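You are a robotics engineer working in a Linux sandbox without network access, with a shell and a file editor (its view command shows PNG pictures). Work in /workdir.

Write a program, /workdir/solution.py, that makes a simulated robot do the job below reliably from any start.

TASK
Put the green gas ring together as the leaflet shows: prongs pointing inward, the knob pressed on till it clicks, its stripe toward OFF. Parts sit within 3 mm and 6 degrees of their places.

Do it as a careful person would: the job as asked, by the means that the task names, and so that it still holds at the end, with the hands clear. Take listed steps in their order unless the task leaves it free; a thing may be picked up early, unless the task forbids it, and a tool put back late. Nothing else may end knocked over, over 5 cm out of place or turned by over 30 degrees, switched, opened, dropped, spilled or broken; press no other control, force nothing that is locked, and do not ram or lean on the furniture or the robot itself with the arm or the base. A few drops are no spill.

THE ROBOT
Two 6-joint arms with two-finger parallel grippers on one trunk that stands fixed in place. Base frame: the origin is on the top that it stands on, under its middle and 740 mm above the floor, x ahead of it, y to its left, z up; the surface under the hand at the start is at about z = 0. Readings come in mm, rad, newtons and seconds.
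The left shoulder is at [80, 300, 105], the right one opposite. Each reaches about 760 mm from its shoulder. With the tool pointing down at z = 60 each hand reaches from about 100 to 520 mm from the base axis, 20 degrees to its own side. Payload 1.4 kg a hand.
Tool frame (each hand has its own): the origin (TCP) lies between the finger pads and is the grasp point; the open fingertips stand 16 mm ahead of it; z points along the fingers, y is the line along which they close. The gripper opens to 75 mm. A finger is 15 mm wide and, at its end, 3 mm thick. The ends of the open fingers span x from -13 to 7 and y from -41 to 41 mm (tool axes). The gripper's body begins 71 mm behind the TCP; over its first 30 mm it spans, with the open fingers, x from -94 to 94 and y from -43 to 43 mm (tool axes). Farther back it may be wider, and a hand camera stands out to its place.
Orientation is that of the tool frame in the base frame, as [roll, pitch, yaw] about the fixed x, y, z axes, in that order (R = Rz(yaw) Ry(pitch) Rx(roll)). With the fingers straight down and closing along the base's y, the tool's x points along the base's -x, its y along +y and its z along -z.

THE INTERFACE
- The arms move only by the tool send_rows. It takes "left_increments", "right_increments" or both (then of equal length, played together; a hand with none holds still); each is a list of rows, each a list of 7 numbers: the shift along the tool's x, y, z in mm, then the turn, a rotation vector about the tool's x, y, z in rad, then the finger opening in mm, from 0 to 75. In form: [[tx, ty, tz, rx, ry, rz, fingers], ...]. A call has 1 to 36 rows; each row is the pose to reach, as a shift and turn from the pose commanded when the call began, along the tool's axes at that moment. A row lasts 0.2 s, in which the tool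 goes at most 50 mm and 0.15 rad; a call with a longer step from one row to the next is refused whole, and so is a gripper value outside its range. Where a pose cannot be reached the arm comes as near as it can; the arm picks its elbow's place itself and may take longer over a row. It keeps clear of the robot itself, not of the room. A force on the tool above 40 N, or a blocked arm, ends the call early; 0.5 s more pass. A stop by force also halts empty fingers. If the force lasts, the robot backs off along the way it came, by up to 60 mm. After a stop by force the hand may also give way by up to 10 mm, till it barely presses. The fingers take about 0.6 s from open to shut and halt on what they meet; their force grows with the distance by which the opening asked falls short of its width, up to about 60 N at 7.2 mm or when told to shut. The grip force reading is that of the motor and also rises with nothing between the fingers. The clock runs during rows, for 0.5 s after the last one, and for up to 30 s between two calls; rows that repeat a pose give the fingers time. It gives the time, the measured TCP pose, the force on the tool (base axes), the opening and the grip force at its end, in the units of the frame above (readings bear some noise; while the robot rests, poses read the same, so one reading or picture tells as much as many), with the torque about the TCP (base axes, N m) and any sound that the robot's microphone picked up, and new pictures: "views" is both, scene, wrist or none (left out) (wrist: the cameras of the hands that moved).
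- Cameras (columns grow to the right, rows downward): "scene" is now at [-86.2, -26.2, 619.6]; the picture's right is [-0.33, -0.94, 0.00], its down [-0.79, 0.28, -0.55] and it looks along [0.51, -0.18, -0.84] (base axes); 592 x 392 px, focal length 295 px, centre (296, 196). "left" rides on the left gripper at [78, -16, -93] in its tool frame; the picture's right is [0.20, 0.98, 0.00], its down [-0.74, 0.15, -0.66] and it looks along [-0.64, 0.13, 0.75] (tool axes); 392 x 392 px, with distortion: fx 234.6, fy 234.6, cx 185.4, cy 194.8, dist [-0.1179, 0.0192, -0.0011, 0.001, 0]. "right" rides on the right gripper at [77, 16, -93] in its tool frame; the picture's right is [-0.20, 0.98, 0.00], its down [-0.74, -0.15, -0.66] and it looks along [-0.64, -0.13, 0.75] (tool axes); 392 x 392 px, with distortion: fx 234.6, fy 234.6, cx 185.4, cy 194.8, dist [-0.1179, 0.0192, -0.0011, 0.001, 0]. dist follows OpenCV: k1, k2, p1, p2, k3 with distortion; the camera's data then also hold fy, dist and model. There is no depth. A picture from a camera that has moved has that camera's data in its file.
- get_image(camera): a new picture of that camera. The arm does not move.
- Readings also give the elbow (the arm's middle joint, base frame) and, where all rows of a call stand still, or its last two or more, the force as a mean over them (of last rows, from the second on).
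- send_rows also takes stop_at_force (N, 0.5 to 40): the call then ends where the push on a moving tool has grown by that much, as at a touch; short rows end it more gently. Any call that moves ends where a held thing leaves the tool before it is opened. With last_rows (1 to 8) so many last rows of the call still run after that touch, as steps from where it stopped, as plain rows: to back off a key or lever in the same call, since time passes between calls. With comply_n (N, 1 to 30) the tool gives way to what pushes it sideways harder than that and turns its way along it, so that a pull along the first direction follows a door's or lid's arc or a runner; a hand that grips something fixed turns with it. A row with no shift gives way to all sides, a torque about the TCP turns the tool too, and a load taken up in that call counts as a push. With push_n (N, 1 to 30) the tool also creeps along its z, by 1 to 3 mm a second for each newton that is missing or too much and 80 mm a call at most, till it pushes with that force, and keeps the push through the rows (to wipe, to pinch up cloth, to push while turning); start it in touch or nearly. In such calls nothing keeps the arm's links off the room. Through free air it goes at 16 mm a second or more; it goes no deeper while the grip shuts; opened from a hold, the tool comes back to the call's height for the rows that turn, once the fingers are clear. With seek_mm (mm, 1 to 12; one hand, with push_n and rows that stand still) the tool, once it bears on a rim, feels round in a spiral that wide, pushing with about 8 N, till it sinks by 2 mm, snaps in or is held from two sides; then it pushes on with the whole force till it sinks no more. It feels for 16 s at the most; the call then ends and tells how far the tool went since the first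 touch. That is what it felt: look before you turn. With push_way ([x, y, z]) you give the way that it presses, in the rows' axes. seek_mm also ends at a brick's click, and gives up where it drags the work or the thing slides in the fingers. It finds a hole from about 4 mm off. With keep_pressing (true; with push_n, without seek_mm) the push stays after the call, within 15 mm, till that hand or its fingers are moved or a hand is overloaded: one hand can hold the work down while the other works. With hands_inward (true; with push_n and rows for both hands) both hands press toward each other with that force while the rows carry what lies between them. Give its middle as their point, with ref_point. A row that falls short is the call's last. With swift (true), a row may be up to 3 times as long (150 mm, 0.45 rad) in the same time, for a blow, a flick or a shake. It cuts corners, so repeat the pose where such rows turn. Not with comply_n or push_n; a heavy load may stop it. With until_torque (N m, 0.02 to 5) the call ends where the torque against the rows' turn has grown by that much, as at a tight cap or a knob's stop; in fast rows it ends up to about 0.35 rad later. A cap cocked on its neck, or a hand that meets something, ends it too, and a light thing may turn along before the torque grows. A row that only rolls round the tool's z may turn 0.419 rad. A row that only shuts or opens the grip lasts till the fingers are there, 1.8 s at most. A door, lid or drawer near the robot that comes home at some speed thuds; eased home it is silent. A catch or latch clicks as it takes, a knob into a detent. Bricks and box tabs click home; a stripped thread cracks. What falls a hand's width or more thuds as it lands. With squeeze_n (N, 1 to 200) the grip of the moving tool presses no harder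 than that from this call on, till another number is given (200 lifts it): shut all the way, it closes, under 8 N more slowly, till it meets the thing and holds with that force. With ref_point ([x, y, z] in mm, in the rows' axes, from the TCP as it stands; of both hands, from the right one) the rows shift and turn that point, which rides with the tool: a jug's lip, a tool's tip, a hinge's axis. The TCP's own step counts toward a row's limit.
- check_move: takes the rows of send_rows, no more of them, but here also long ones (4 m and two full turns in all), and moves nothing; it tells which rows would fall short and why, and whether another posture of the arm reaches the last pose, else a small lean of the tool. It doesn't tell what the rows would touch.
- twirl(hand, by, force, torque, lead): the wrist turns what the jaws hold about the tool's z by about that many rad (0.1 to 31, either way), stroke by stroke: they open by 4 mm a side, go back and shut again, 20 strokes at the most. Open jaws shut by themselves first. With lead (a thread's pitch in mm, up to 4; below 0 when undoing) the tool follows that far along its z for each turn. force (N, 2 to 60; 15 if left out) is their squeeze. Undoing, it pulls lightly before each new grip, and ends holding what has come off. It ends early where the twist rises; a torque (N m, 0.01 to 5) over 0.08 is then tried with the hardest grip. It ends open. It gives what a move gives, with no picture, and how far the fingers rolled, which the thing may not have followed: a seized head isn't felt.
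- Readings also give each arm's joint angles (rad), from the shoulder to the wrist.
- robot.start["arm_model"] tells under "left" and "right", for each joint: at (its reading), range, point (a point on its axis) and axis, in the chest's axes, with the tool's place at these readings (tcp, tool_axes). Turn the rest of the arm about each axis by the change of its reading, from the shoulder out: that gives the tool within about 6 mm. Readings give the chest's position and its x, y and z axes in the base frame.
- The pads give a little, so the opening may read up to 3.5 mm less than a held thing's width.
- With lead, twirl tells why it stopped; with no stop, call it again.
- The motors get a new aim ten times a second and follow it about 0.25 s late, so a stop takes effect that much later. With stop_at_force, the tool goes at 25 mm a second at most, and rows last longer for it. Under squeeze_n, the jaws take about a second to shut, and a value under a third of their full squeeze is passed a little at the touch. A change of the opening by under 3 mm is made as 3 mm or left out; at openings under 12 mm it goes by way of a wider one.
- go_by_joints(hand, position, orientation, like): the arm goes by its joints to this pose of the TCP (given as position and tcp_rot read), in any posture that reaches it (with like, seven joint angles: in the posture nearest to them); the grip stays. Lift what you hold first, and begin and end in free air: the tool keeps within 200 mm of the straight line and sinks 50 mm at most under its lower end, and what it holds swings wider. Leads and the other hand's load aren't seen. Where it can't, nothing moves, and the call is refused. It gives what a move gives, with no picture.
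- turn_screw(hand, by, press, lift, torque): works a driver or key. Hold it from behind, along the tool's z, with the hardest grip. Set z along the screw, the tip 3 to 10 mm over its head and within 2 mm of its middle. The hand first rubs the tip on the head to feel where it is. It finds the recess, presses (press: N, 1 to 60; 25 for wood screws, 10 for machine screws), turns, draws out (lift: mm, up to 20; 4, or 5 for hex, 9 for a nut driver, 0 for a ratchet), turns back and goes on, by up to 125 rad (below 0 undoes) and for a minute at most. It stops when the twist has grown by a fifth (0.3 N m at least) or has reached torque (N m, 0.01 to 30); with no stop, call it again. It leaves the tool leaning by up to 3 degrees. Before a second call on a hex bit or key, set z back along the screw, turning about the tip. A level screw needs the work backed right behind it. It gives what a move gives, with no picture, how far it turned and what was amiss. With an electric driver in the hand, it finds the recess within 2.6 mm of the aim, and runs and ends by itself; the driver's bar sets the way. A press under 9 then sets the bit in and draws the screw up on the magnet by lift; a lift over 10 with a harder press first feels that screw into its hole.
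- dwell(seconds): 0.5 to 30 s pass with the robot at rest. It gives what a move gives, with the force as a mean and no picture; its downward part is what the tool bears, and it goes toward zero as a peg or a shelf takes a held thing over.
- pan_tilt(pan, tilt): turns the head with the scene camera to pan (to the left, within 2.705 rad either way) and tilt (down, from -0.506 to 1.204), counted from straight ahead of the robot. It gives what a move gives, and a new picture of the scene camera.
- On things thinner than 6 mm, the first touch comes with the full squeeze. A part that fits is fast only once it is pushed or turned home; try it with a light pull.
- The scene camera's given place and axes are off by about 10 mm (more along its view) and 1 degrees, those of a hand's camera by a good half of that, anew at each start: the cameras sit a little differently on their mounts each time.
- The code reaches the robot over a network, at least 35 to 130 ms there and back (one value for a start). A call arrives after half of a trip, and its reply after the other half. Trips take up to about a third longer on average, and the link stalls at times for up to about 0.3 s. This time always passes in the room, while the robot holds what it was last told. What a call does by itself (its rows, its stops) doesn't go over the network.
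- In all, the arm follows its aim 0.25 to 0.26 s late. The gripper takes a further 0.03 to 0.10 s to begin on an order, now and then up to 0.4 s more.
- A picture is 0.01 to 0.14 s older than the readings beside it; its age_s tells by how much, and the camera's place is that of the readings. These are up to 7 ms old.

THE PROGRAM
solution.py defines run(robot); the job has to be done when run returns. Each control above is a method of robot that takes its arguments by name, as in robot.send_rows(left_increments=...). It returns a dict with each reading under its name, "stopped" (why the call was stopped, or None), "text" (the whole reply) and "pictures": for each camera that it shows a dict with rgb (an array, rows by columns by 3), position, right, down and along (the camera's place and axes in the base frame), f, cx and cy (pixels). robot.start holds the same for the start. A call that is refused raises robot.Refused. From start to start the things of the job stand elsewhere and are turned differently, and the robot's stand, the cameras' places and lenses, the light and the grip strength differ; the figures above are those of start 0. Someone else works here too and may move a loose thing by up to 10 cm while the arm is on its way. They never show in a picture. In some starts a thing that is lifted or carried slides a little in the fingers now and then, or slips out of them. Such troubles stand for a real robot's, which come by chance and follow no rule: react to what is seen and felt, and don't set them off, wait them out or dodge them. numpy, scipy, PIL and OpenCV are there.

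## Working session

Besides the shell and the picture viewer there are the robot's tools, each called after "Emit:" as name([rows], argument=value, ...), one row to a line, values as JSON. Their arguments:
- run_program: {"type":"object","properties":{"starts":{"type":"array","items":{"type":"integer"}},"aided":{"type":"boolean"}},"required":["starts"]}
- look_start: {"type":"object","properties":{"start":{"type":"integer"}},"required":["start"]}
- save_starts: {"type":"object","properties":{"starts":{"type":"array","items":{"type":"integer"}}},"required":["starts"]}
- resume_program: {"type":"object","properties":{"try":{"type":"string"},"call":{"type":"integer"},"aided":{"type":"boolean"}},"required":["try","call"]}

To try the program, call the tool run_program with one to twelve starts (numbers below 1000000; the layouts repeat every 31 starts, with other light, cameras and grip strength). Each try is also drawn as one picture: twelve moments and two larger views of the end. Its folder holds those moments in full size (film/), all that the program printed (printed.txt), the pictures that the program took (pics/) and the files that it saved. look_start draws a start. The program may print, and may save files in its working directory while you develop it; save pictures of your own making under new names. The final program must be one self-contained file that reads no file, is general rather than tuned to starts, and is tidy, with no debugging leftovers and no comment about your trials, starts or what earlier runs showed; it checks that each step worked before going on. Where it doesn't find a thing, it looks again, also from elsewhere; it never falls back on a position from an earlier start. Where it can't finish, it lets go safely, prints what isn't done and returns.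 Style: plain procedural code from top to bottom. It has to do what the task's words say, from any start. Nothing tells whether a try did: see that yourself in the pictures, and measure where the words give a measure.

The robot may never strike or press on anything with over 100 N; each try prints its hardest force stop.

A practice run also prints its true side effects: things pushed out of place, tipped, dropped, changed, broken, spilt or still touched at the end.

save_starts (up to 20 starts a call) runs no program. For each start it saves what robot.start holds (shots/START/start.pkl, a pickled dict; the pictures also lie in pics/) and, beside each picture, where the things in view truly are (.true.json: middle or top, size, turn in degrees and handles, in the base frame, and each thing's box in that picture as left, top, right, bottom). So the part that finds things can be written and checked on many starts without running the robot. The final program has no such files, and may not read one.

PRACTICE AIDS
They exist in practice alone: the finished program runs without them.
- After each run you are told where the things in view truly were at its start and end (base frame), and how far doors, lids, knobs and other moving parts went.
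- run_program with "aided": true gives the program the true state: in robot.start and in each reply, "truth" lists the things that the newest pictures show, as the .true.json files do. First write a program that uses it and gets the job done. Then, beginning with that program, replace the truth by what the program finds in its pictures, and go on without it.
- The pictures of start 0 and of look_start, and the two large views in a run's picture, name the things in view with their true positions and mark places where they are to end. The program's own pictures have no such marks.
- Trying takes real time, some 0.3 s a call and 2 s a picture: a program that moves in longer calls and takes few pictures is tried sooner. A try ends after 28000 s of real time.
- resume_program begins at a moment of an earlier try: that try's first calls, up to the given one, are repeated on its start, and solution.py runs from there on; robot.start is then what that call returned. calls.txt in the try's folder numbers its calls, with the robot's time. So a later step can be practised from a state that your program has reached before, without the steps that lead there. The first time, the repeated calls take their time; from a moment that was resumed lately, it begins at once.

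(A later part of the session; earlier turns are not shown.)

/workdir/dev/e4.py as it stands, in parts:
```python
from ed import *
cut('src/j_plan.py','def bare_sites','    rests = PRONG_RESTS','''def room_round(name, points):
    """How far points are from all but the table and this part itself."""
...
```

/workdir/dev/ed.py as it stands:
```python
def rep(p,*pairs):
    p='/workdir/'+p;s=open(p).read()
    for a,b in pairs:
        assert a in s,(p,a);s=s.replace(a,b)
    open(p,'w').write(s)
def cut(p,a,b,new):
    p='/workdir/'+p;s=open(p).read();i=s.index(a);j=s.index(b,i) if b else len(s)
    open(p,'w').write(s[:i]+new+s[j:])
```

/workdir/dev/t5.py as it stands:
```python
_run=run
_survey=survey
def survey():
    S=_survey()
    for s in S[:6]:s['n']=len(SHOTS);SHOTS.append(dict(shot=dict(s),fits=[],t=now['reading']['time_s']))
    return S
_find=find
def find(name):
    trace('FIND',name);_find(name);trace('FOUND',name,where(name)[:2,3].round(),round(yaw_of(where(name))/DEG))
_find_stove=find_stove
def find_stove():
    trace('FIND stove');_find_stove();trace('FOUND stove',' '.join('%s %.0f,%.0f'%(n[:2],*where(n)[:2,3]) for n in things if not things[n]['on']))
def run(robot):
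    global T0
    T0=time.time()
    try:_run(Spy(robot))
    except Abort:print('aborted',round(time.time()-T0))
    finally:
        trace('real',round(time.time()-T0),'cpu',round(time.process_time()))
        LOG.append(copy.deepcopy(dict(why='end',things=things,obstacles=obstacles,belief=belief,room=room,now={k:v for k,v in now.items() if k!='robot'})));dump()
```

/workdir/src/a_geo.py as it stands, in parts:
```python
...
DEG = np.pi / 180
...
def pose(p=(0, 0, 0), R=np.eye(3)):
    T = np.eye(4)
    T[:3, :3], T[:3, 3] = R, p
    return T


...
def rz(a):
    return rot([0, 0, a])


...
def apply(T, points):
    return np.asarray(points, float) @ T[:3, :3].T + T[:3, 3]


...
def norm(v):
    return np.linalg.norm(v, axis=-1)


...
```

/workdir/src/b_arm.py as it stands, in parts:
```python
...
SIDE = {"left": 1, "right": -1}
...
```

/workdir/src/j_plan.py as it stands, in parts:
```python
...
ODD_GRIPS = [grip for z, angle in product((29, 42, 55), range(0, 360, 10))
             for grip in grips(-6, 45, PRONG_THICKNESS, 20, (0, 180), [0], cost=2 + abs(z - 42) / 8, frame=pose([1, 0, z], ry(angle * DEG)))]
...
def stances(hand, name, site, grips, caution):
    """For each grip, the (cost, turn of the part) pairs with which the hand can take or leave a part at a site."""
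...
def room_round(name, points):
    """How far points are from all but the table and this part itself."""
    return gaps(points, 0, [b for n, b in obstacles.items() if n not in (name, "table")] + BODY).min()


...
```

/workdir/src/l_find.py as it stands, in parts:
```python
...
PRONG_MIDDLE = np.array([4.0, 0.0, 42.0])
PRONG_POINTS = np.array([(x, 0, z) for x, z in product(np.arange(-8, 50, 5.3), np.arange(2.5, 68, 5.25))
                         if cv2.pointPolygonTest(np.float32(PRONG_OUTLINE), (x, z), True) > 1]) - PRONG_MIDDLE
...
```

```bash
cd /workdir/src; wc -l *.py; cat j_plan.py
```

```text
    94 a_geo.py
    56 b_arm.py
    68 c_mesh.py
    94 d_shapes.py
   240 e_fit.py
   116 f_belief.py
    98 g_room.py
   245 h_move.py
   271 j_plan.py
   113 k_a_prong.py
   396 k_hand.py
   408 l_find.py
   193 m_run.py
  2392 total
# ---------------------------------------------------------------------------
# The kit, and the choice of hand, grip and halfway stops
# ---------------------------------------------------------------------------

PRONG_THICKNESS, LEG_WIDTH, LEG_COST = 6, 21.6, 5
TILTS = (0, 8, 16, 23, 29, 34, 39, -10, -19, -27, -34, -39)


def grips(tips, clear, width, opening, turns=(0,), tilts=TILTS, x=0, cost=0, frame=np.eye(4)):
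    """Tool poses in a part's frame: the fingertips that high, the tool tilted about the line along which they close.

    clear is the rise that frees the open fingers.
    """
    return [dict(pose=frame @ pose([x, 0, tips + 6 * np.cos(tilt) + 7 * abs(np.sin(tilt))], rz(turn) @ ry(-tilt) @ DOWN)
                 @ pose([0, 0, -10]), clear=clear, width=width, opening=opening, cost=cost + 3 * tilt ** 2)
            for turn in np.multiply(turns, DEG) for tilt in np.multiply(tilts, DEG)]


def kind(shape, grips, entry, seats, round=True):
    """entry is how deep the part goes into its seat."""
    return dict(shape=shape, grips=grips, entry=entry, seats=seats, round=round)


KINDS = {
    "dish": kind(dish_shape(), grips(0, 24, 3, 26, (0, 180), frame=pose([0, 60.6, 6], rx(-14 * DEG))), 17, [pose([0, 0, 56.8])]),
    "head": kind(head_shape(), grips(5, 33, 54, 74) + grips(5, 33, 54, 64, cost=1), 12.5, [pose([0, 0, 61.5])]),
    "ring": kind(ring_shape(), grips(3, 22, 54, 74) + grips(3, 22, 54, 64, cost=1)
                 + grips(7, 20, 8.3, 24, (0, 180), (0, 15, -15, -27), cost=6, frame=pose([0, 22.6, 0])), 6, [pose([0, 0, 86.5])]),
    "cap": kind(cap_shape(), grips(3, 24, 57, 75) + grips(3, 24, 57, 66, cost=1), 6.7, [pose([0, 0, 93.7])]),
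    "prong": kind(prong_shape(), [grip for turn, x in ((0, 1), (180, 4.5)) for grip in grips(30, 46, PRONG_THICKNESS, 30, [turn], x=x)
                                  + grips(46, 30, PRONG_THICKNESS, 30, [turn], TILTS + (46, 53), x=x, cost=1.5)]
                  + grips(50, 30, 62, 75, (90, -90), x=20.1, cost=13.5), 15,
                  [T @ pose([0, 0, 56.5], rz(np.pi)) for T in SOCKETS], False),
    "knob": kind(knob_shape(), grips(12.5, 30, 10.4, 32, (0, 180)) + grips(14.5, 30, 10.4, 32, (0, 180), (45, 49))
                 + grips(2, 30, 33.6, 52, range(0, 360, 20), TILTS + (44,), cost=2.5), 10,
                 [pose([SPINDLE_X, 0, 59.5])], False),
}

# A prong may lie anyhow: it is then taken by its faces from any side, or across its leg. On the table it rests
# on its foot, on its foot and the tip of its arm, on its back, or on either face.
ODD_GRIPS = [grip for z, angle in product((29, 42, 55), range(0, 360, 10))
             for grip in grips(-6, 45, PRONG_THICKNESS, 20, (0, 180), [0], cost=2 + abs(z - 42) / 8, frame=pose([1, 0, z], ry(angle * DEG)))]
ODD_GRIPS += [grip for z, face in product((29, 42), (-90, 90))
              for grip in grips(-2.4, 25, LEG_WIDTH, 38, (-90, 90), (-37, -30, -18, 0, 18, 30, 37), cost=4 + (42 - z) / 8,
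                                frame=pose([0, 0, z], rx(face * DEG)))]
POKES = grips(0, 35, 0, 0, range(0, 360, 30), (0, 20, -20, 35, -35))
PRONG_RESTS = [np.eye(3), ry(57.7 * DEG), ry(-np.pi / 2), rx(np.pi / 2), rx(-np.pi / 2)]

BASES = {"stove": stove_shape(), "rack": rack_shape(), "leaflet": leaflet_shape()}

PRONGS = [f"prong {k}" for k in range(4)]
ORDER = ["dish", "head", "ring", "cap", *PRONGS, "knob"]

things = {}


def note(name, T, on=None, miss=np.zeros(6)):
    """Records where a thing is: at T but for a miss. T is in the frame of the stove or rack that it is on, else in the base frame."""
    things[name] = dict(pose=nudge(T, miss), on=on, seat=T)
    obstacles.pop((name, "perhaps"), None)
    now["last place"][name] = where(name)[:3, 3] * [1, 1, 0]
    for each in [name] + [n for n in things if things[n]["on"] == name]:
        low, high = bounds(shape_of(each))
        pad = [0, 5, 0] if each.startswith("prong") else 0
        obstacles[each] = box(where(each), low - pad, high + pad)


def forget(name):
    now["amiss"].discard(name)
    things.pop(name, None)
    obstacles.pop(name, None)


def kind_of(name):
    return KINDS[name.split()[0]]


def shape_of(name):
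    return BASES[name] if name in BASES else kind_of(name)["shape"]


def radius_of(name):
    return bounds(shape_of(name))[1][1]


def in_room(site):
    return where(site["on"]) @ site["pose"] if site["on"] else site["pose"]


def where(name):
    return in_room(things[name])


def on_stove(name):
    return name in things and things[name]["on"] == "stove"


def seated(name):
    return on_stove(name) and name not in now["amiss"]


def loaded(base, but=None, weight=1.0):
    """The shape of the stove or rack with all that is on it; the edges of that load count with the given weight."""
    shape = joined([BASES[base]] + [moved(shape_of(n), t["pose"]) for n, t in things.items() if t["on"] == base and n != but],
                   mix=BASES[base]["mix"])
    shape["edges"][len(BASES[base]["edges"]):, 14] *= weight
    return shape


def rise_at(name, site, grip):
    return max(grip["clear"], kind_of(name)["entry"] + 10 if site["on"] else 0) * UP


def relief(name, T):
    """A function that gives the height of points near T over all else that stands there, which counts as 2 mm wider."""
    corner, heights = T[:2, 3] - 200, np.zeros((400, 400), np.float32)
    near = [n for n in things if n not in (name, "leaflet") and n in obstacles and gaps(T[None, :3, 3], 0, [obstacles[n]])[0] < 150]
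    triangles = [triangle for n in near for triangle in apply(where(n), shape_of(n)["triangles"])]
    for triangle in sorted(triangles, key=lambda triangle: triangle[:, 2].max()):
        cv2.fillConvexPoly(heights, (triangle[:, :2] - corner)[:, ::-1].round().astype(np.int32), triangle[:, 2].max())
    heights = maximum_filter(heights, 5)
    return lambda points: points[:, 2] - map_coordinates(heights, (points[:, :2] - corner).T, order=0)


def fingers_fit(height_over, hold, grip):
    """Whether the fingers can come down and shut. Across a leg that lies flat they reach down to what is under it."""
    points = np.vstack([fingers_shape(opening)["edges"][:, :3] for opening in (grip["opening"], grip["width"])])
    return height_over(apply(hold, points)).min() > (-1 if grip["width"] == LEG_WIDTH else 2.5)


def shunned(hand, q):
    """Postures in which something has failed cost more, and so do those like them."""
    return sum(2 * bell(norm(q - p) / 0.12) + 0.5 * bell(norm(q - p) / 0.8) for h, p in now["failures"] if h == hand)


def stances(hand, name, site, grips, caution):
    """For each grip, the (cost, turn of the part) pairs with which the hand can take or leave a part at a site."""
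    T, boxes = in_room(site), [b for n, b in obstacles.items() if n != name]
    beside = [b for n, b in obstacles.items() if n not in (name, "table", site["on"])
              and not (site["on"] and n in things and things[n]["on"] == site["on"])]
    turns = np.arange(0, 360, 12) * DEG if kind_of(name)["round"] else [0.0]
    if name == "dish" and site["on"]:
        turns = [turn for turn in turns if abs(wrap(4 * turn)) < 100 * DEG]
    height_over = relief(name, T) if name.startswith("prong") and not site["on"] else None
    result, least = [], 0.005 + 0.007 * caution
    for grip in grips:
        result.append([])
        for turn in turns:
            hold = T @ pose(R=rz(turn)) @ grip["pose"]
            if (hold[2, 2] > -0.4 or leeway(q := joints_for(hand, hold)) < least
                    or leeway(above := joints_for(hand, pose(rise_at(name, site, grip)) @ hold)) < least):
                continue
            fold = min(fold_gap(hand, q, grip["opening"]), fold_gap(hand, above, grip["opening"])) + 9 - 6 * caution
            if height_over:
                gap = fingers_fit(height_over, hold, grip) and arm_gaps(hand, q, gripper_balls(hand), boxes).min()
            else:
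                tips = tip_balls(grip["opening"])
                gap = min(arm_gaps(hand, q, gripper_balls(hand, grip["opening"]), boxes).min(),
                          gaps(apply(hold, tips[:, :3]), tips[:, 3], beside).min())
            if gap > 1 + 3 * caution and fold > 1:
                strain = 0.04 / min(leeway(q), leeway(above))
                result[-1].append((1.5 * strain + strain ** 3 + 8 / gap + 20 / fold + 0.05 * q[5] ** 2 + shunned(hand, q), turn))
        result[-1].sort()
    return result


def all_stances(name, site, grips):
    """For each hand and grip, the stances for taking a part at a site and those for leaving it there."""
    leaves = [found for hand in SIDE for found in stances(hand, name, site, grips, now["caution"])]
    on_edge = abs(in_room(site)[2, 1]) < 0.6
    return [[] if on_edge and grip["width"] == LEG_WIDTH else found for grip, found in zip(grips * 2, leaves)], leaves


def legs(grips, source, target):
    """The ways to carry a part between two sites, which are given by their stances; cheap ones first."""
    found = [dict(cost=cost + leaves[0][0] + grip["cost"], hand=hand, grip=grip, turn=turn, last_turn=leaves[0][1])
             for (hand, grip), takes, leaves in zip(product(SIDE, grips), source[0], target[1])
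             if leaves for cost, turn in takes]
    return sorted(found, key=lambda leg: leg["cost"])


def leg_costs(grips, options):
    """What the cheapest leg costs from each site to each other one."""
    takes, leaves = (np.array([[found[0][0] if found else np.inf for found in option[k]] for option in options]) for k in (0, 1))
    return (takes[:, None] + leaves + [LEG_COST + grip["cost"] for grip in grips * 2]).min(2)


def room_round(name, points):
    """How far points are from all but the table and this part itself."""
    return gaps(points, 0, [b for n, b in obstacles.items() if n not in (name, "table")] + BODY).min()


def bare_sites(name, middle, count):
    """Poses at some roomy places among the kit, near a point, where a part can be left, to be taken with another hand or grip."""
    bare = cv2.convexHull(np.vstack(room["kit"])[:, :2].astype(np.float32))
    radius, chosen = np.ptp(bounds(shape_of(name)), axis=0).max() / 2, []
    places = [(room_round(name, p[None]) - radius, p) for p in grid_round(middle, 450, 30) + 10 * UP
              if cv2.pointPolygonTest(bare, tuple(p[:2]), True) > radius]
    for gap, p in sorted(places, key=lambda place: norm(place[1] - middle) + 400 * (place[0] < 30) - 5 * min(place[0], 30)):
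        if gap > 8 and all(norm(p - c) > 80 for c in chosen):
            chosen.append(p)
    rests = PRONG_RESTS if name.startswith("prong") else [np.eye(3)]
    yaws = [0] if kind_of(name)["round"] else np.arange(0, 360, 45) * DEG
    sites = []
    for R in rests:
        low, high = bounds(moved(shape_of(name), pose(R=R)))
        rest = pose(-np.r_[(low + high)[:2] / 2, low[2]], R)
        sites += [dict(pose=flat(p[0], p[1], yaw) @ rest, on=None) for p in chosen[:count] for yaw in yaws]
    return sites


def plan_part(name):
    """The part, the next site on its way to its seat and the legs that lead there, or None. A fallen prong may be stood anywhere."""
    seat = min(kind_of(name)["seats"], key=lambda T: norm((where("stove") @ T - where(name))[:3, 3]))
    goals, grips = [dict(pose=seat, on="stove")], kind_of(name)["grips"]
    if name in PRONGS and not things[name]["on"]:
        goals, grips = free_sites(), grips + ODD_GRIPS
    sites = [things[name], *goals]
    options = [all_stances(name, site, grips) for site in sites]
    if leg_costs(grips, options)[0, 1:].min() > 14 and not (name in PRONGS and things[name]["on"]):
        sites += bare_sites(name, (where(name) + where("stove") @ seat)[:3, 3] / 2, 4 if name in PRONGS else 8)
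        options += [all_stances(name, site, grips) for site in sites[len(options):]]
    costs, before = dijkstra(leg_costs(grips, options), indices=0, return_predecessors=True)
    end = 1 + costs[1:1 + len(goals)].argmin()
    if np.isinf(costs[end]):
        return None
    while before[end] > 0:
        end = before[end]
    return name, sites[end], legs(grips, options[0], options[end])


def drags(name):
    """The hands, tool poses and shifts with which the shut fingertips can drag a fallen prong to more room; good ones first."""
    T, height_over = where(name), relief(name, where(name))
    body, found = apply(T, PRONG_POINTS + PRONG_MIDDLE), []
    shifts = [far * rz(angle)[:, 0] for angle, far in product(np.arange(0, 360, 15) * DEG, (40, 70, 100))]
    rated = [((np.clip(height_over(np.vstack([body + k * shift for k in (0.25, 0.5, 0.75, 1)])), -5, 0).mean() + 0.02) * 40
              + min(room_round(name, body + shift), 45) / 4 - norm(shift) / 40, shift) for shift in shifts]
    for hand, spot in product(SIDE, apply(T, [(0, 0, 14), (0, 0, 35), (3, 0, 59)]) + PRONG_THICKNESS / 2 * UP):
        pokes = [poke for poke, fits in zip(POKES, stances(hand, name, dict(pose=pose(spot), on=None), POKES, 0.3)) if fits]
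        for rating, shift in sorted(rated, key=lambda r: -r[0])[:10 if pokes else 0]:
            stages = [stances(hand, name, dict(pose=pose(spot + k * shift), on=None), pokes, 0.3) for k in (0, 0.5, 1)]
            found += [(max(stage[0][0] for stage in fits) + poke["cost"] - rating, hand, pose(spot) @ poke["pose"], shift)
                      for poke, *fits in zip(pokes, *stages) if all(fits)]
    return [way[1:] for way in sorted(found, key=lambda way: way[0])]


def free_sites():
    """The sockets of the stove and the slots of the rack that no prong stands in."""
    sites = [dict(pose=T, on="stove") for T in KINDS["prong"]["seats"]] + [dict(pose=T, on="rack") for T in SLOTS]
    return [site for site in sites if site["on"] in things
            and all(norm((in_room(site) - where(name))[:3, 3]) > 20 for name in PRONGS if name in obstacles)]


def plan_prong():
    """The same for the prongs, which may stop at any free slot or socket; the socket that is hardest to serve comes first."""
    free, grips = free_sites(), KINDS["prong"]["grips"]
    options = [all_stances(name, things[name], grips) for name in PRONGS] + [all_stances("prong", site, grips) for site in free]
    waiting = [i for i, name in enumerate(PRONGS) if not seated(name)]
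    steps = leg_costs(grips, options)
    steps[:, [i for i, name in enumerate(PRONGS) if seated(name)]] -= 3
    costs, before, _ = dijkstra(steps, indices=waiting, return_predecessors=True, min_only=True)
    ends = [i for i, site in enumerate(free, len(PRONGS)) if site["on"] == "stove" and costs[i] < np.inf]
    if not ends:
        return None
    end = max(ends, key=lambda i: costs[i])
    while before[end] >= len(PRONGS):
        end = before[end]
    return PRONGS[before[end]], free[end - len(PRONGS)], legs(grips, options[before[end]], options[end])
```

```bash
cd /workdir/src; cat m_run.py; cat ../dev/q66.py ../dev/q67.py
```

```text
# ---------------------------------------------------------------------------
# The job
# ---------------------------------------------------------------------------

MOST_SETBACKS, MOST_SECONDS = 14, 2700


def begin(robot):
    now.clear()
    now.update({"robot": robot, "reading": robot.start, "aim": {}, "held": {}, "calibrated": set(), "setbacks": 0,
                "opening": {hand: 75.0 for hand in SIDE}, "sag": {hand: np.zeros(6) for hand in SIDE},
                "lost": {"stove", "leaflet", "rack", *LOOKS}, "last place": {}, "searched": set(), "looks": 0, "surveys": 0,
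                "failures": [], "stance": None, "amiss": set(), "snaps": 0, "caution": 1.0})
    begin_belief()
    begin_room()
    things.clear()
    things.update({name: dict(pose=slot, on="rack", seat=slot) for name, slot in zip(PRONGS, SLOTS)})
    for hand in SIDE:
        take_aim(hand)
        with suppress(Setback):
            rest(hand, folded_posture(joints(hand)[0]))


def fetch(name, site, choices):
    """Picks up a part, if it is still where it was; else only learns where it is."""
    for hand in {leg["hand"] for leg in choices[:1]} - now["calibrated"]:
        park(other(hand))
        return calibrate(hand)
    leg, before = approach(name, site, choices), where(name)
    if leg is None:
        return
    shot = snap(leg["hand"])
    if things[name]["on"] == "rack":
        note("rack", rack_near(without_load(shot), where("rack")))
    see_thing(shot, name, 5)
    if norm((where(name) - before)[:3, 3]) < 15:
        trace("LEG", name, leg["hand"], leg["cost"], round(-np.arcsin(leg['grip']['pose'][2,0])/DEG), leg['grip']['width'] + (leg['grip']['clear'] == 46), site['on'], site['pose'][:2,3].round())
        take(name, leg, site)


def fetch_next(name):
    """Prongs that are astray come first. One that the fingers cannot get round is dragged clear, or else waits for the others."""
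    astray = [name for name in PRONGS if not things[name]["on"]] + sorted(now["amiss"])
    name = astray[0] if astray else name
    plan = plan_part(name) if astray or name not in PRONGS else None
    if not plan and name in PRONGS:
        if not things[name]["on"] and drag(name):
            raise Lost(name)
        plan = plan_prong()
    if not plan:
        now["caution"] /= 2
        raise Setback(f"the {name} is out of reach") if things[name]["on"] else Lost(name)
    fetch(*plan)


def spare_sites(hand):
    """Bare places where the held part can be left, easy ones first."""
    held = now["held"][hand]
    for count in (4, 24):
        rated = [(found[0][0], site) for site in bare_sites(held["name"], tool(hand)[:3, 3], count)
                 for found in stances(hand, held["name"], site, [dict(held["grip"], pose=inv(held["pose"]))], 0) if found]
        if len(rated) > 2:
            break
    return [site for _, site in sorted(rated, key=lambda r: r[0])]


def deliver(hand):
    """Puts the held part at its site or, where that has failed, back or on the bare table, to be taken anew."""
    held = now["held"][hand]
    held["sites"] = held["sites"] or spare_sites(hand)
    if not held["sites"]:
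        raise Hopeless(f"there is no room for the {held['name']}")
    name, site = held["name"], held["sites"][0]
    put(hand, site)
    now["stance"] = None
    if site is held["target"]:
        now["failures"].clear()
    if site["on"] and name != "knob":
        check_placed(name, None if name in PRONGS else snap(hand))
    elif name in PRONGS:
        lose(name)


def final_check():
    """Looks once more at the parts that lie loose on top."""
    for socket in SOCKETS[:2]:
        across = (where("stove") @ socket)[:3, 1]
        shot = look_at(apply(where("stove"), [0, 0, 90]), 220, across)
        for name in ["cap"] + [name for name in PRONGS if abs(where(name)[:3, 1] @ across) > 0.7]:
            check_placed(name, shot)
    trace("knob", shot and see_placed(shot, "knob", things["knob"]) and "")


def step():
    """Does the next thing that is needed. True when the job is done."""
    unsought = [name for name in ("rack", *LOOKS) if name in now["lost"] - now["searched"]]
    fallen = [name for name in PRONGS if name in now["lost"]]
    name = next((name for name in ORDER if not seated(name)), None)
    if "stove" in now["lost"]:
        find_stove()
    elif "leaflet" in now["lost"]:
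        measure_leaflet()
    elif unsought:
        now["searched"].add(unsought[0])
        find(unsought[0])
    elif now["held"]:
        deliver(*now["held"])
    elif name is None:
        final_check()
        return True
    elif name in PRONGS and "rack" in now["lost"]:
        find("rack")
    elif fallen:
        find_prong(fallen[0])
    elif name in now["lost"]:
        find(name)
    else:
        fetch_next(name)
    return False


def lose(name):
    now["lost"].add(name)
    now["searched"].discard(name)
    if name in ORDER and name in things:
        now["last place"][name] = where(name)[:3, 3] * [1, 1, 0]
        if things[name]["on"] or name in PRONGS:
            obstacles[name, "perhaps"] = obstacles[name]
        forget(name)


def recover(setback):
    """Notes what is lost and gets the hands up and clear."""
    if now["stance"]:
        now["failures"].append(now["stance"])
        now["stance"] = None
    if isinstance(setback, Lost):
        lose(setback.name)
    else:
        for held in now["held"].values():
            held["sites"] = [] if hangs_loose(held) else held["sites"][1:]
    for hand in SIDE:
        if hand in now["held"] and not holding(hand):
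            held = now["held"].pop(hand)
            now["last place"][held["name"]] = (tool(hand) @ held["pose"])[:3, 3] * [1, 1, 0]
            lose(held["name"])
        if hand not in now["held"] and now["opening"][hand] == 0:
            set_fingers(hand, min(reading(hand, "gripper_width") + 14, 75))
        if tool(hand)[2, 3] < 150:
            lift(hand)


def work():
    """Goes step by step till the job is done, and tries again after a setback."""
    while now["setbacks"] < MOST_SETBACKS and now["reading"]["time_s"] < MOST_SECONDS:
        try:
            if step():
                return
        except Setback as setback:
            trace("SETBACK", setback)
            now["setbacks"] += 1
            with suppress(Setback):
                recover(setback)
    raise Hopeless("too much went wrong")


def set_aside(hand):
    """Leaves the held part on a bare place of the table or, failing that, on what is under it."""
    for site in spare_sites(hand)[:4]:
        with suppress(Setback):
            if hand in now["held"] and holding(hand):
                put(hand, site)
    with suppress(Setback):
        if hand in now["held"]:
            press(hand, 2)
            press(hand, 2)
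            set_fingers(hand, now["held"].pop(hand)["grip"]["opening"])


def run(robot):
    begin(robot)
    try:
        work()
    except Hopeless as reason:
        print(f"Giving up: {reason}.")
    for hand in SIDE:
        if hand in now["held"]:
            set_aside(hand)
        with suppress(Setback):
            if not park(hand):
                lift(hand)
    todo = [name for name in ORDER if not seated(name)]
    print("Not done: " + ", ".join(todo) if todo else "The gas ring is put together.")
exec(open('v0.py').read())
state('033_start240',1);t=time.time();s=spare_sites('right');print(len(s),[x['pose'][:3,3].round() for x in s[:5]],time.time()-t)
for run,k in (('033_start218',1),('033_start246',3)):
    state(run,k);t=time.time();name='prong 2';print(plan_part(name),time.time()-t);d=drags(name);print(len(d),time.time()-t,where(name)[:3,3],where('stove')[:2,3],where('rack')[:2,3])
    for hand,hold,shift in d[:6]:print(hand,hold[:3,3],hold[2,:3],hold[:2,0],shift,room_round(name,apply(where(name),PRONG_POINTS+PRONG_MIDDLE)+shift))
    p=plan_prong();print(p and p[0])
exec(open('v0.py').read())
for run,k in (('033_start218',1),('033_start246',3)):
    state(run,k);name='prong 2';T, height_over = where(name), relief(name, where(name));body=apply(T, PRONG_POINTS + PRONG_MIDDLE);R=[]
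    for a,far in product(range(0,360,15),(40,70,100,130)):
        shift=far*rz(a*DEG)[:,0]
        h=np.clip(height_over(np.vstack([body + k * shift for k in (0.25, 0.5, 0.75, 1)])), -5, 0).mean()
        if h>-0.7:
            t=time.time();g=sum(bool(f) for hand in SIDE for f in stances(hand,name,dict(pose=pose(shift)@T,on=None),ODD_GRIPS,1))
            print(a,far,'%.2f'%h,'%.0f'%room_round(name,body+shift),g,'%.2f'%(time.time()-t),end=' | ')
    print()
```

```bash
cd /workdir; export OMP_NUM_THREADS=1 OPENBLAS_NUM_THREADS=1; cat > /tmp/e1.py <<'E'
exec(open('dev/ed.py').read())
rep('src/j_plan.py',('''    body, found = apply(T, PRONG_POINTS + PRONG_MIDDLE), []
    shifts = [far * rz(angle)[:, 0] for angle, far in product(np.arange(0, 360, 15) * DEG, (40, 70, 100))]
    rated = [((np.clip(height_over(np.vstack([body + k * shift for k in (0.25, 0.5, 0.75, 1)])), -5, 0).mean() + 0.02) * 40
              + min(room_round(name, body + shift), 45) / 4 - norm(shift) / 40, shift) for shift in shifts]
''','''    body, rated, found = apply(T, PRONG_POINTS + PRONG_MIDDLE), [], []
    for angle, far in product(np.arange(0, 360, 15) * DEG, (40, 70, 100, 130)):
        shift = far * rz(angle)[:, 0]
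        blocked = np.clip(-height_over(np.vstack([body + k * shift for k in (0.25, 0.5, 0.75, 1)])), 0, 5).mean()
        takeable = blocked < 0.4 and any(any(stances(hand, name, dict(pose=pose(shift) @ T, on=None), ODD_GRIPS, 1)) for hand in SIDE)
        rated.append((4 * takeable - 12 * blocked + min(room_round(name, body + shift), 45) / 4 - far / 60, shift))
'''))
E
python3 /tmp/e1.py; cd dev; python3 build.py hook.py t5.py; python3 q66.py; cd ..; cat src/k_hand.py
```

```text
2470 lines
the prong 0 does not go into its place
7 [array([ 249., -106.,    0.]), array([ 234., -112.,    0.]), array([220., -77.,   0.]), array([214., -92.,   0.]), array([ 220., -106.,    0.])] 6.220483779907227
lost sight of the prong 2
None 14.289037942886353
93 21.766624927520752 [374.68 406.12   3.  ] [324.49 546.51] [365.83 283.32]
left [388.51 408.31  22.  ] [ 0.  0. -1.] [-0.87  0.5 ] [-38.64 -10.35   0.  ] 12.579432392001525
left [388.51 408.31  22.  ] [ 0.  0. -1.] [-1.  0.] [-38.64 -10.35   0.  ] 12.579432392001525
left [409.25 411.6   22.  ] [ 0.  0. -1.] [-1.  0.] [-38.64 -10.35   0.  ] 12.579432392001525
left [388.51 408.31  22.  ] [ 0.  0. -1.] [-0.87 -0.5 ] [-38.64 -10.35   0.  ] 12.579432392001525
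left [409.25 411.6   22.  ] [ 0.  0. -1.] [-0.87  0.5 ] [-38.64 -10.35   0.  ] 12.579432392001525
left [409.25 411.6   22.  ] [ 0.  0. -1.] [-0.87 -0.5 ] [-38.64 -10.35   0.  ] 12.579432392001525
prong 3
lost sight of the prong 2
None 19.90830373764038
85 23.285917043685913 [ 334.63 -330.02    4.78] [ 288.35 -188.74] [ 306.05 -417.75]
right [ 299.82 -326.58   24.96] [ 0.  0. -1.] [-0.87 -0.5 ] [-112.58  -65.      0.  ] 53.43914770426324
right [ 275.69 -327.09   26.62] [ 0.  0. -1.] [-0.87 -0.5 ] [-112.58  -65.      0.  ] 53.43914770426324
right [ 275.69 -327.09   26.62] [ 0.  0. -1.] [0.5  0.87] [-112.58  -65.      0.  ] 53.43914770426324
right [ 296.85 -328.29   26.39] [-0.34  0.   -0.94] [-0.81 -0.47] [-112.58  -65.      0.  ] 53.43914770426324
right [ 272.73 -328.8    28.04] [-0.34  0.   -0.94] [-0.81 -0.47] [-112.58  -65.      0.  ] 53.43914770426324
right [ 273.98 -330.05   28.04] [ 0.34  0.   -0.94] [0.47 0.81] [-112.58  -65.      0.  ] 53.43914770426324
prong 1
# ---------------------------------------------------------------------------
# Taking a part and putting it down, by what the hand's camera shows
# ---------------------------------------------------------------------------

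SHIVER = np.array([0.6, 1.3, -1.3, 1.1, 1.1, 1.1]) * DEG
HOVER, KNOB_PUSH = 4.5, 30
WEDGED = pose(6 * UP, ry(12 * DEG))
ASIDE = [(0, 0), (0, 0), (2.2, 0), (-2.2, 0), (0, 2), (0, -2)]


def shiver(hand, poses, strengths):
    """Moves through poses with shivering joints, which undoes their friction; their sag is aimed off."""
    aims = []
    for i, (T, strength) in enumerate(zip(poses, strengths)):
        q = np.clip(joints_for(hand, T) + now["sag"][hand], LOWEST, HIGHEST)
        swing = SHIVER * np.minimum(1, np.minimum(q - LOWEST, HIGHEST - q) / np.abs(SHIVER))
        aims.append(forward(hand, q - (-1) ** i * strength * swing * np.clip(fold_gap(hand, q, span(hand)) / 15, 0.4, 1)))
    move(hand, line(now["aim"][hand], aims[0])[:-1] + aims)


def settle(hand, T, mm=0.8, point=(0, 0, 0)):
    """Brings a point of the tool to its place at T with a dying shiver, and learns the sag. False if it stays far off."""
    sag, strengths = now["sag"][hand], np.r_[0, np.linspace(0.9, 0.1, 14), 0, 0]
    for _ in range(4):
        shiver(hand, [T] * len(strengths), strengths)
        now["sag"][hand] = np.clip(now["sag"][hand] + 0.5 * (joints_for(hand, T) - joints(hand)), -1.2 * DEG, 1.2 * DEG)
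        miss = apply(T, point) - apply(tool(hand), point)
        trace("     settle", miss, now["sag"][hand] / DEG * [1, 1, 1, DEG, DEG, DEG], leeway(joints_for(hand, T)))
        if norm(miss * [1, 1, 0.4]) < mm:
            return True
    if norm(miss) > 4.5:
        now["sag"][hand] = sag
    return norm(miss) < 4.5


def slide(hand, shift, mm=4.0):
    """Shifts the tool in a straight line from where it is aimed."""
    T = true_tool(hand, inverse(hand, now["aim"][hand]))
    aims = [aim_for(hand, U) for U in line(T, pose(shift) @ T, mm)]
    move(hand, aims + aims[-1:])


def rack_near(shot, T):
    """The rack's slots look alike: this is T, or a place one slot along that fits the picture clearly better."""
    def merit(y):
        fit = locate(shot, loaded("rack"), inv(camera_of(shot)) @ T @ pose([0, y, 0]), spread(6, 6, 4, 1, 1, 2.5), tries=2)
        return (fit["merit"] if fit else 0) + 0.05 * (y == 0)

    return T @ pose([0, max((0, SLOT_PITCH, -SLOT_PITCH), key=merit), 0])


def see_base(shot, base, afresh=False):
    """Where the stove or the rack is, as this picture shows it. If that is ill known, its own edges have to show clearly."""
    shot, slot = without_load(shot), "stove" if base == "stove" else "loose"
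    if base == "rack":
        suppose(slot, where("rack"), on_table(6, 2.5))
    if base == "rack" or afresh:
        fit = sight_standing(shot, slot, loaded(base, weight=0.2), 0.4)
    else:
        fit = sight_standing(shot, slot, loaded(base), 0.23)
    if fit is None:
        raise Lost(base)
    note(base, place_of(slot))
    return camera_of(shot) @ fit["pose"]


def see_thing(shot, name, mm):
    """Where a part is, as this picture shows it, if it is within about mm of where it was."""
    site = things[name]
    if site["on"]:
        return see_base(shot, site["on"]) @ site["pose"]
    tilt, turn = (0.4, 1.5) if name in PRONGS else (0.001, 0.1 if kind_of(name)["round"] else 2 * mm)
    suppose("loose", site["pose"], spread(mm, mm, 3, tilt, tilt, turn))
    fit = sight_standing(shot, "loose", shape_of(name), 0.25 if name in PRONGS else 0.3 + 0.025 * mm)
    if fit is None:
        raise Lost(name)
    note(name, pose([*place_of("loose")[:2, 3], site["pose"][2, 3]], place_of("loose")[:3, :3]))
    if name == "knob" and turned_round(shot, fit["pose"]):
        raise Lost(name)
    return camera_of(shot) @ fit["pose"]


def turned_round(shot, T):
    """Whether the knob at T (camera frame) shows its stripe at the wrong end of the fin."""
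    points = np.array([[[(s * x, y, 26.9) for y in np.linspace(-2.5, 2.5, 7)] for x in range(5, 13)] for s in (1, -1)])
    grey = sample(brightness(shot, shape_of("knob"), 0.6), project(shot, apply(T, points)).reshape(16, 7, 2))
    stripe, plain = np.median(grey.max(1).reshape(2, 8), axis=1)
    return stripe < plain and unit(inv(T)[:3, 3] - 26.9 * UP)[2] > 0.35


def holding(hand):
    return reading(hand, "gripper_width") > 0.45 * now["held"][hand]["grip"]["width"]


def edge_on(held):
    return held["grip"]["width"] == PRONG_THICKNESS


def see_held(hand, site, pressed=False):
    """Updates where the part sits in the hand, and gives the pose of the site under it, from a new picture."""
    held, shot, blockers = now["held"][hand], snap(hand), []
    if not holding(hand):
        raise Setback(f"the {held['name']} has left the fingers")
    base = see_base(shot, site["on"]) if site["on"] else np.eye(4)
    behind = inv(camera_of(shot)) @ base
    if not edge_on(held):
        if site["on"]:
            own = apply(inv(mount(hand)) @ held["pose"], held["shape"]["triangles"])
            shot["free"] = shot["free"] & ~lined(shot, loaded(site["on"]), behind, [own])
            blockers = [apply(behind, loaded(site["on"])["triangles"])]
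        follow_part(shot, held, blockers, pressed)
    elif site["on"]:
        follow_prong(shot, held, behind @ site["pose"])
    return base @ site["pose"]


def follow_part(shot, held, blockers, pressed):
    """Fits the held part where it was in the fingers and farther off; it has slid if that explains the picture better."""
    hand = shot["hand"]
    doubt = held["doubt"] + (in_fingers(held, 0.5, 0.7) if pressed else in_fingers(held, 0.15, 0.15))
    wide = doubt + in_fingers(held, 0.8, 3.5) + spread(0, 0, 5, 0, 0, 0)
    fit, slid = (locate(shot, held["shape"], inv(mount(hand)) @ held["pose"], covariance, blockers) for covariance in (doubt, wide))
    trace("   held", held["name"], *[f["share"] if f else None for f in (fit, slid)])
    if slid and slid["merit"] > max(0.45, fit["share"] + 0.03 if fit else 0):
        trace("SLID", held["name"], twist_to(inv(mount(hand)) @ held["pose"], slid["pose"]))
        fit, doubt = slid, wide
    if fit and fit["merit"] > 0.35:
        held.update(pose=mount(hand) @ fit["pose"], doubt=np.linalg.inv(np.linalg.inv(doubt) + 0.5 * fit["information"]))


def in_fingers(held, mm, degrees):
    """The covariance of a held part's pose, which the pads leave free mainly within their plane."""
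    A = adjoint(inv(held["pose"]))
    across, twist = min(mm, 0.6), min(degrees, 2.5 if held["name"] == "dish" else 1.0)
    return A @ spread(mm, across, mm, twist, degrees, twist) @ A.T


def approach(name, site, choices):
    """Goes to look at a part from above the first of these legs' grips that the robot finds in reach; or gives None."""
    for leg in choices[:8]:
        hand, grip = leg["hand"], leg["grip"]
        park(other(hand))
        set_fingers(hand, grip["opening"])
        hold, leave = (in_room(s) @ pose(R=rz(turn)) @ grip["pose"]
                       for s, turn in ((things[name], leg["turn"]), (site, leg["last_turn"])))
        near = pose(rise_at(name, things[name], grip)) @ hold
        inward = pose(4 * unit((foot(hand) - hold[:3, 3]) * [1, 1, 0]) - 2 * UP)
        if not can_stand(hand, pose(rise_at(name, site, grip)) @ leave, leave):
            now["failures"].append((hand, joints_for(hand, leave)))
        elif not travel(hand, raised(hand, joints_for(hand, near), 35), [aim_for(hand, T) for T in (near, inward @ hold)]):
            now["failures"].append((hand, joints_for(hand, hold)))
        else:
            return leg
    if len(now["failures"]) > 40:
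        raise Setback(f"no way to take the {name}")
    return None


def take(name, leg, site):
    hand, grip = leg["hand"], pose(R=rz(leg["turn"])) @ leg["grip"]["pose"]
    T, rise = where(name), rise_at(name, things[name], leg["grip"])
    now["stance"] = hand, joints_for(hand, T @ grip)
    for _ in range(4):
        settle(hand, pose(rise) @ T @ grip, 0.8)
        T = see_thing(snap(hand), name, 3)
        miss = twist_to(pose(rise) @ T @ grip, tool(hand))
        if norm(miss[:2]) < 1.2 and norm(miss[3:]) < 1.2 * DEG:
            break
    for _ in range(3):
        shift = (T @ grip)[:3, 3] - tool(hand)[:3, 3]
        if abs(shift[2]) > 0.6:
            slide(hand, shift * [0, 0, 1])
    for _ in range(3):
        T = see_thing(snap(hand), name, 1.5)
        off = twist_to(tool(hand), T @ grip)
        trace("grip", name, off)
        if norm(off[:3]) < 2.4 or norm(off[:3]) > 10:
            break
        settle(hand, T @ grip, 1.2)
    if norm(off[:3]) > 3.5:
        raise Setback(f"the fingers do not come round the {name}")
    set_fingers(hand, 0)
    width = reading(hand, "gripper_width")
    if width < 1.4 or abs(width - leg["grip"]["width"]) > 3.8:
        raise Lost(name)
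    inside = nudge(np.eye(4), off * [1, 0, 1, 0, 1, name == "knob" and leg["grip"]["width"] > 20]) @ inv(grip)
    source = dict(pose=things[name]["seat"], on=things[name]["on"])
    held = now["held"][hand] = dict(name=name, shape=shape_of(name), grip=leg["grip"], pose=inside, target=site,
                                    sites=[site, source] if source["on"] else [site], snaps=now["snaps"],
                                    slid=0.0, sure=True, felt=False, looks=0, unseen=0, loosened=0.0 if source["on"] else 8.0)
    held["doubt"] = in_fingers(held, 1.2, 1.5)
    if edge_on(held):
        begin_prong(held)
    forget(name)
    slide(hand, rise + 3 * UP)
    see_held(hand, source)


def slid_by(held):
    return (inv(held["pose"]) - held["grip"]["pose"])[2, 3]


def hangs_loose(held):
    """Whether a prong has slid far or no longer shows where it should, so that it may have swung right round in the fingers."""
    return edge_on(held) and (slid_by(held) > 15 or held["unseen"] > 2)


def carry(hand, site):
    """Brings the held part over a site and gives its place there, turned as suits the arm."""
    held = now["held"][hand]
    name, grip = held["name"], dict(held["grip"], pose=inv(held["pose"]))
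    held["felt"] = False
    park(other(hand))
    for _, turn in stances(hand, name, site, [grip], 0)[0][:8]:
        seat = site["pose"] @ pose(R=rz(turn))
        hold = in_room(dict(site, pose=seat)) @ grip["pose"]
        near = pose(rise_at(name, site, grip)) @ hold
        now["stance"] = hand, joints_for(hand, hold)
        if travel(hand, raised(hand, joints_for(hand, near), 25), [aim_for(hand, T) for T in (near, hold)]):
            return dict(site, pose=seat)
    raise Setback(f"no way to carry the {name}")


def see_miss(hand, site, pressed=False):
    """The site's pose and how far the held part is from it, as a new picture shows them."""
    seat = see_held(hand, site, pressed)
    return seat, twist_to(seat, tool(hand) @ now["held"][hand]["pose"])


def hover(hand, seat, point, mm):
    """Settles the held part at a point in the seat's frame."""
    inside = now["held"][hand]["pose"]
    return settle(hand, seat @ pose(point) @ inv(inside), mm, inside[:3, 3])


def creep(hand, seat, start, end):
    """Shivers the held part from one point in the seat's frame to another; gives how far from the seat the readings have it."""
    inside = now["held"][hand]["pose"]
    points = [start] * 3 + list(np.linspace(start, end, int(np.clip(abs(end[2] - start[2]) / 0.9, 2, 24)))) + [end] * 3
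    shiver(hand, [seat @ pose(point) @ inv(inside) for point in points], [0.6] * (len(points) - 3) + [0.4, 0.2, 0])
    return twist_to(seat, tool(hand) @ inside)


def feel_length(hand, seat, height):
    """Lowers the prong's foot from that height onto the seat's rim, which tells for sure how far it has slid."""
    held = now["held"][hand]
    hover(hand, seat, [-7, 3.5, height], 2)
    press(hand, 2)
    slid = twist_to(seat, tool(hand) @ held["gripped"])[2] - KINDS["prong"]["entry"]
    trace("FELT", slid, held["slid"])
    slide(hand, (8 if slid > -6 else 24) * UP)
    if slid > -6:
        held.update(pose=held["gripped"] @ pose(-slid * UP), felt=True, looks=0, loosened=held["loosened"] + max(slid, 0))
        begin_prong(held)
    return slid > -6


def line_up(hand, site):
    """Holds the part just over its place. Gives the place's pose, and whether the part has got there."""
    held = now["held"][hand]
    low = kind_of(held["name"])["entry"] + HOVER
    for look in range(8):
        seat, miss = see_miss(hand, site)
        trace("align", held["name"], miss)
        if held["slid"] > 5:
            if not feel_length(hand, seat, low + 5):
                break
        elif abs(miss[2] - low) < 4 and norm(miss[:2]) < 1.2 + 0.3 * look and norm(miss[3:] * [1, 1, 0.5]) < (0.7 + 0.2 * look) * DEG:
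            return seat, True
        elif miss[2] > low + 22 or norm(miss[:2]) > 5 or (look < 2 and miss[2] > low + 5 and not held["sure"]):
            hover(hand, seat, (low + 12) * UP, 3)
        elif not hover(hand, seat, low * UP, 1.2):
            break
    return seat, False


def press(hand, force, then=(), **options):
    """Lowers the tool till it pushes straight down with that force, and keeps the push through any further poses."""
    T = tool(hand)
    way = twist_to(aim_for(hand, T), aim_for(hand, pose(-UP) @ T))[:3]
    call("send_rows", **rows_to(hand, [now["aim"][hand]] * (3 if options or then else 14) + list(then)), push_n=force,
         push_way=list(map(float, way)), **options)
    trace("press", now["reading"]["text"].split("\n"), reading(hand, "contact_force"))
    take_aim(hand)


def drag(name):
    """Drags a fallen prong into the open with the shut fingertips pressed on it. False if there is no way to do that."""
    before = where(name)
    for hand, hold, shift in drags(name)[:12]:
        park(other(hand))
        calibrate(hand)
        set_fingers(hand, 0)
        near = pose(35 * UP) @ hold
        if travel(hand, raised(hand, joints_for(hand, near), 35), [aim_for(hand, T) for T in (near, hold, pose(shift) @ hold)]):
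            now["stance"] = hand, joints_for(hand, hold)
            settle(hand, near, 2)
            settle(hand, pose(8 * UP) @ see_thing(snap(hand), name, 5) @ inv(before) @ hold, 2)
            trace("DRAG", name, hand, hold[:3, 3], hold[2, :3], shift)
            press(hand, 2)
            press(hand, 4, [aim_for(hand, T) for T in line(tool(hand), pose(shift) @ tool(hand), 4)])
            note(name, pose(shift) @ where(name))
            return True
    return False


def let_go(hand, site):
    held = now["held"].pop(hand)
    grip = held["grip"]
    set_fingers(hand, min(grip["opening"], grip["width"] + (14 if grip["width"] < 60 else 7)))
    note(held["name"], site["pose"], site["on"])
    if grip["width"] == LEG_WIDTH:
        slide(hand, -18 * tool(hand)[:3, 2])
    slide(hand, (grip["clear"] + 2 - 0.7 * max(slid_by(held), 0)) * UP)


def goes_home(hand, site, seat):
    """Shivers the part into its seat, and presses the knob till it clicks. False if it stays on the rim or does not click."""
    held = now["held"][hand]
    entry = kind_of(held["name"])["entry"]
    miss, deep = (entry + HOVER) * UP, 0.45 * entry + 0.5
    for depth in (entry - 8, -3):
        miss = creep(hand, seat, miss[:3], [*miss[:2], depth])
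        trace("sink", held["name"], miss)
        if miss[2] > entry - 2:
            break
    if held["name"] == "knob" and miss[2] < 6.5:
        for options in ({"seek_mm": 3}, {}):
            press(hand, KNOB_PUSH, **options)
            if now["snaps"] > held["snaps"]:
                trace("after", "knob", np.zeros(6))
                return True
    if held["name"] == "head" and miss[2] > deep:
        press(hand, 5, seek_mm=5)
    if not edge_on(held):
        _, miss = see_miss(hand, site, True)
    trace("after", held["name"], miss)
    return held["name"] != "knob" and miss[2] < deep and norm(miss[:2]) < 6.5 and norm(miss[3:5]) < 7 * DEG


def put(hand, site):
    """Sets the held part down. On the stove or rack it is aimed a little aside after misses."""
    site, held = carry(hand, site), now["held"][hand]
    if not site["on"]:
        see_held(hand, site)
        settle(hand, pose(8 * UP) @ site["pose"] @ inv(held["pose"]), 3)
        press(hand, 2)
        return let_go(hand, site)
    for attempt, aside in enumerate(ASIDE):
        seat, there = line_up(hand, site)
        if there and goes_home(hand, site, seat @ pose([*aside, 0])):
            return let_go(hand, site)
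        stuck = twist_to(seat, tool(hand) @ held["pose"])[:3]
        free = creep(hand, seat, stuck, stuck + (kind_of(held["name"])["entry"] + HOVER) * UP)
        held.update(loosened=held["loosened"] + 1.5, evidence=None)
        if attempt and hangs_loose(held):
            break
        if edge_on(held) and attempt in (0, 1, 3):
            feel_length(hand, seat, free[2])
    raise Setback(f"the {held['name']} does not go into its place")


def see_placed(shot, name, site):
    """The fit of a part at a site on the stove or rack, with how far it is from there; None if that is out of sight."""
    base = inv(camera_of(shot)) @ see_base(shot, site["on"])
    blockers = [apply(base, loaded(site["on"], name)["triangles"])]
    fit = locate(shot, shape_of(name), base @ site["pose"], spread(2, 2, 3, 3, 3, 0.1 if kind_of(name)["round"] else 4), blockers)
    if fit is None or fit["amount"] < 25:
        return None
    if name in PRONGS and (wedged := locate(shot, shape_of(name), base @ site["pose"] @ WEDGED, spread(2, 1.5, 3, 2, 4, 2), blockers)):
        fit = wedged if wedged["share"] > fit["share"] + 0.08 else fit
    fit["miss"] = twist_to(base @ site["pose"], fit["pose"])
    trace("placed", name, fit["share"], int(fit["amount"]), fit["miss"])
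    return fit


def check_placed(name, shot):
    """Makes sure that a part sits as it should, looking from elsewhere as long as there is doubt."""
    site, fits = things[name], []
    for look in range(3):
        shot = shot if shot and not look else look_at_site(name, site)
        if shot and (fit := see_placed(shot, name, site)):
            if fit["share"] > 0.33 and np.abs(fit["miss"][:3]).max() < 3 and norm(fit["miss"][3:5]) < 5 * DEG:
                return
            fits.append(fit)
    if len(fits) < 2:
        return
    best = max(fits, key=lambda fit: fit["share"])
    if best["share"] < 0.33:
        raise Lost(name)
    note(name, site["pose"], site["on"], best["miss"] * [1, 1, 1, 0, name in PRONGS, 0])
    if site["on"] == "stove":
        now["amiss"].add(name)
    raise Setback(f"the {name} does not sit right")
```

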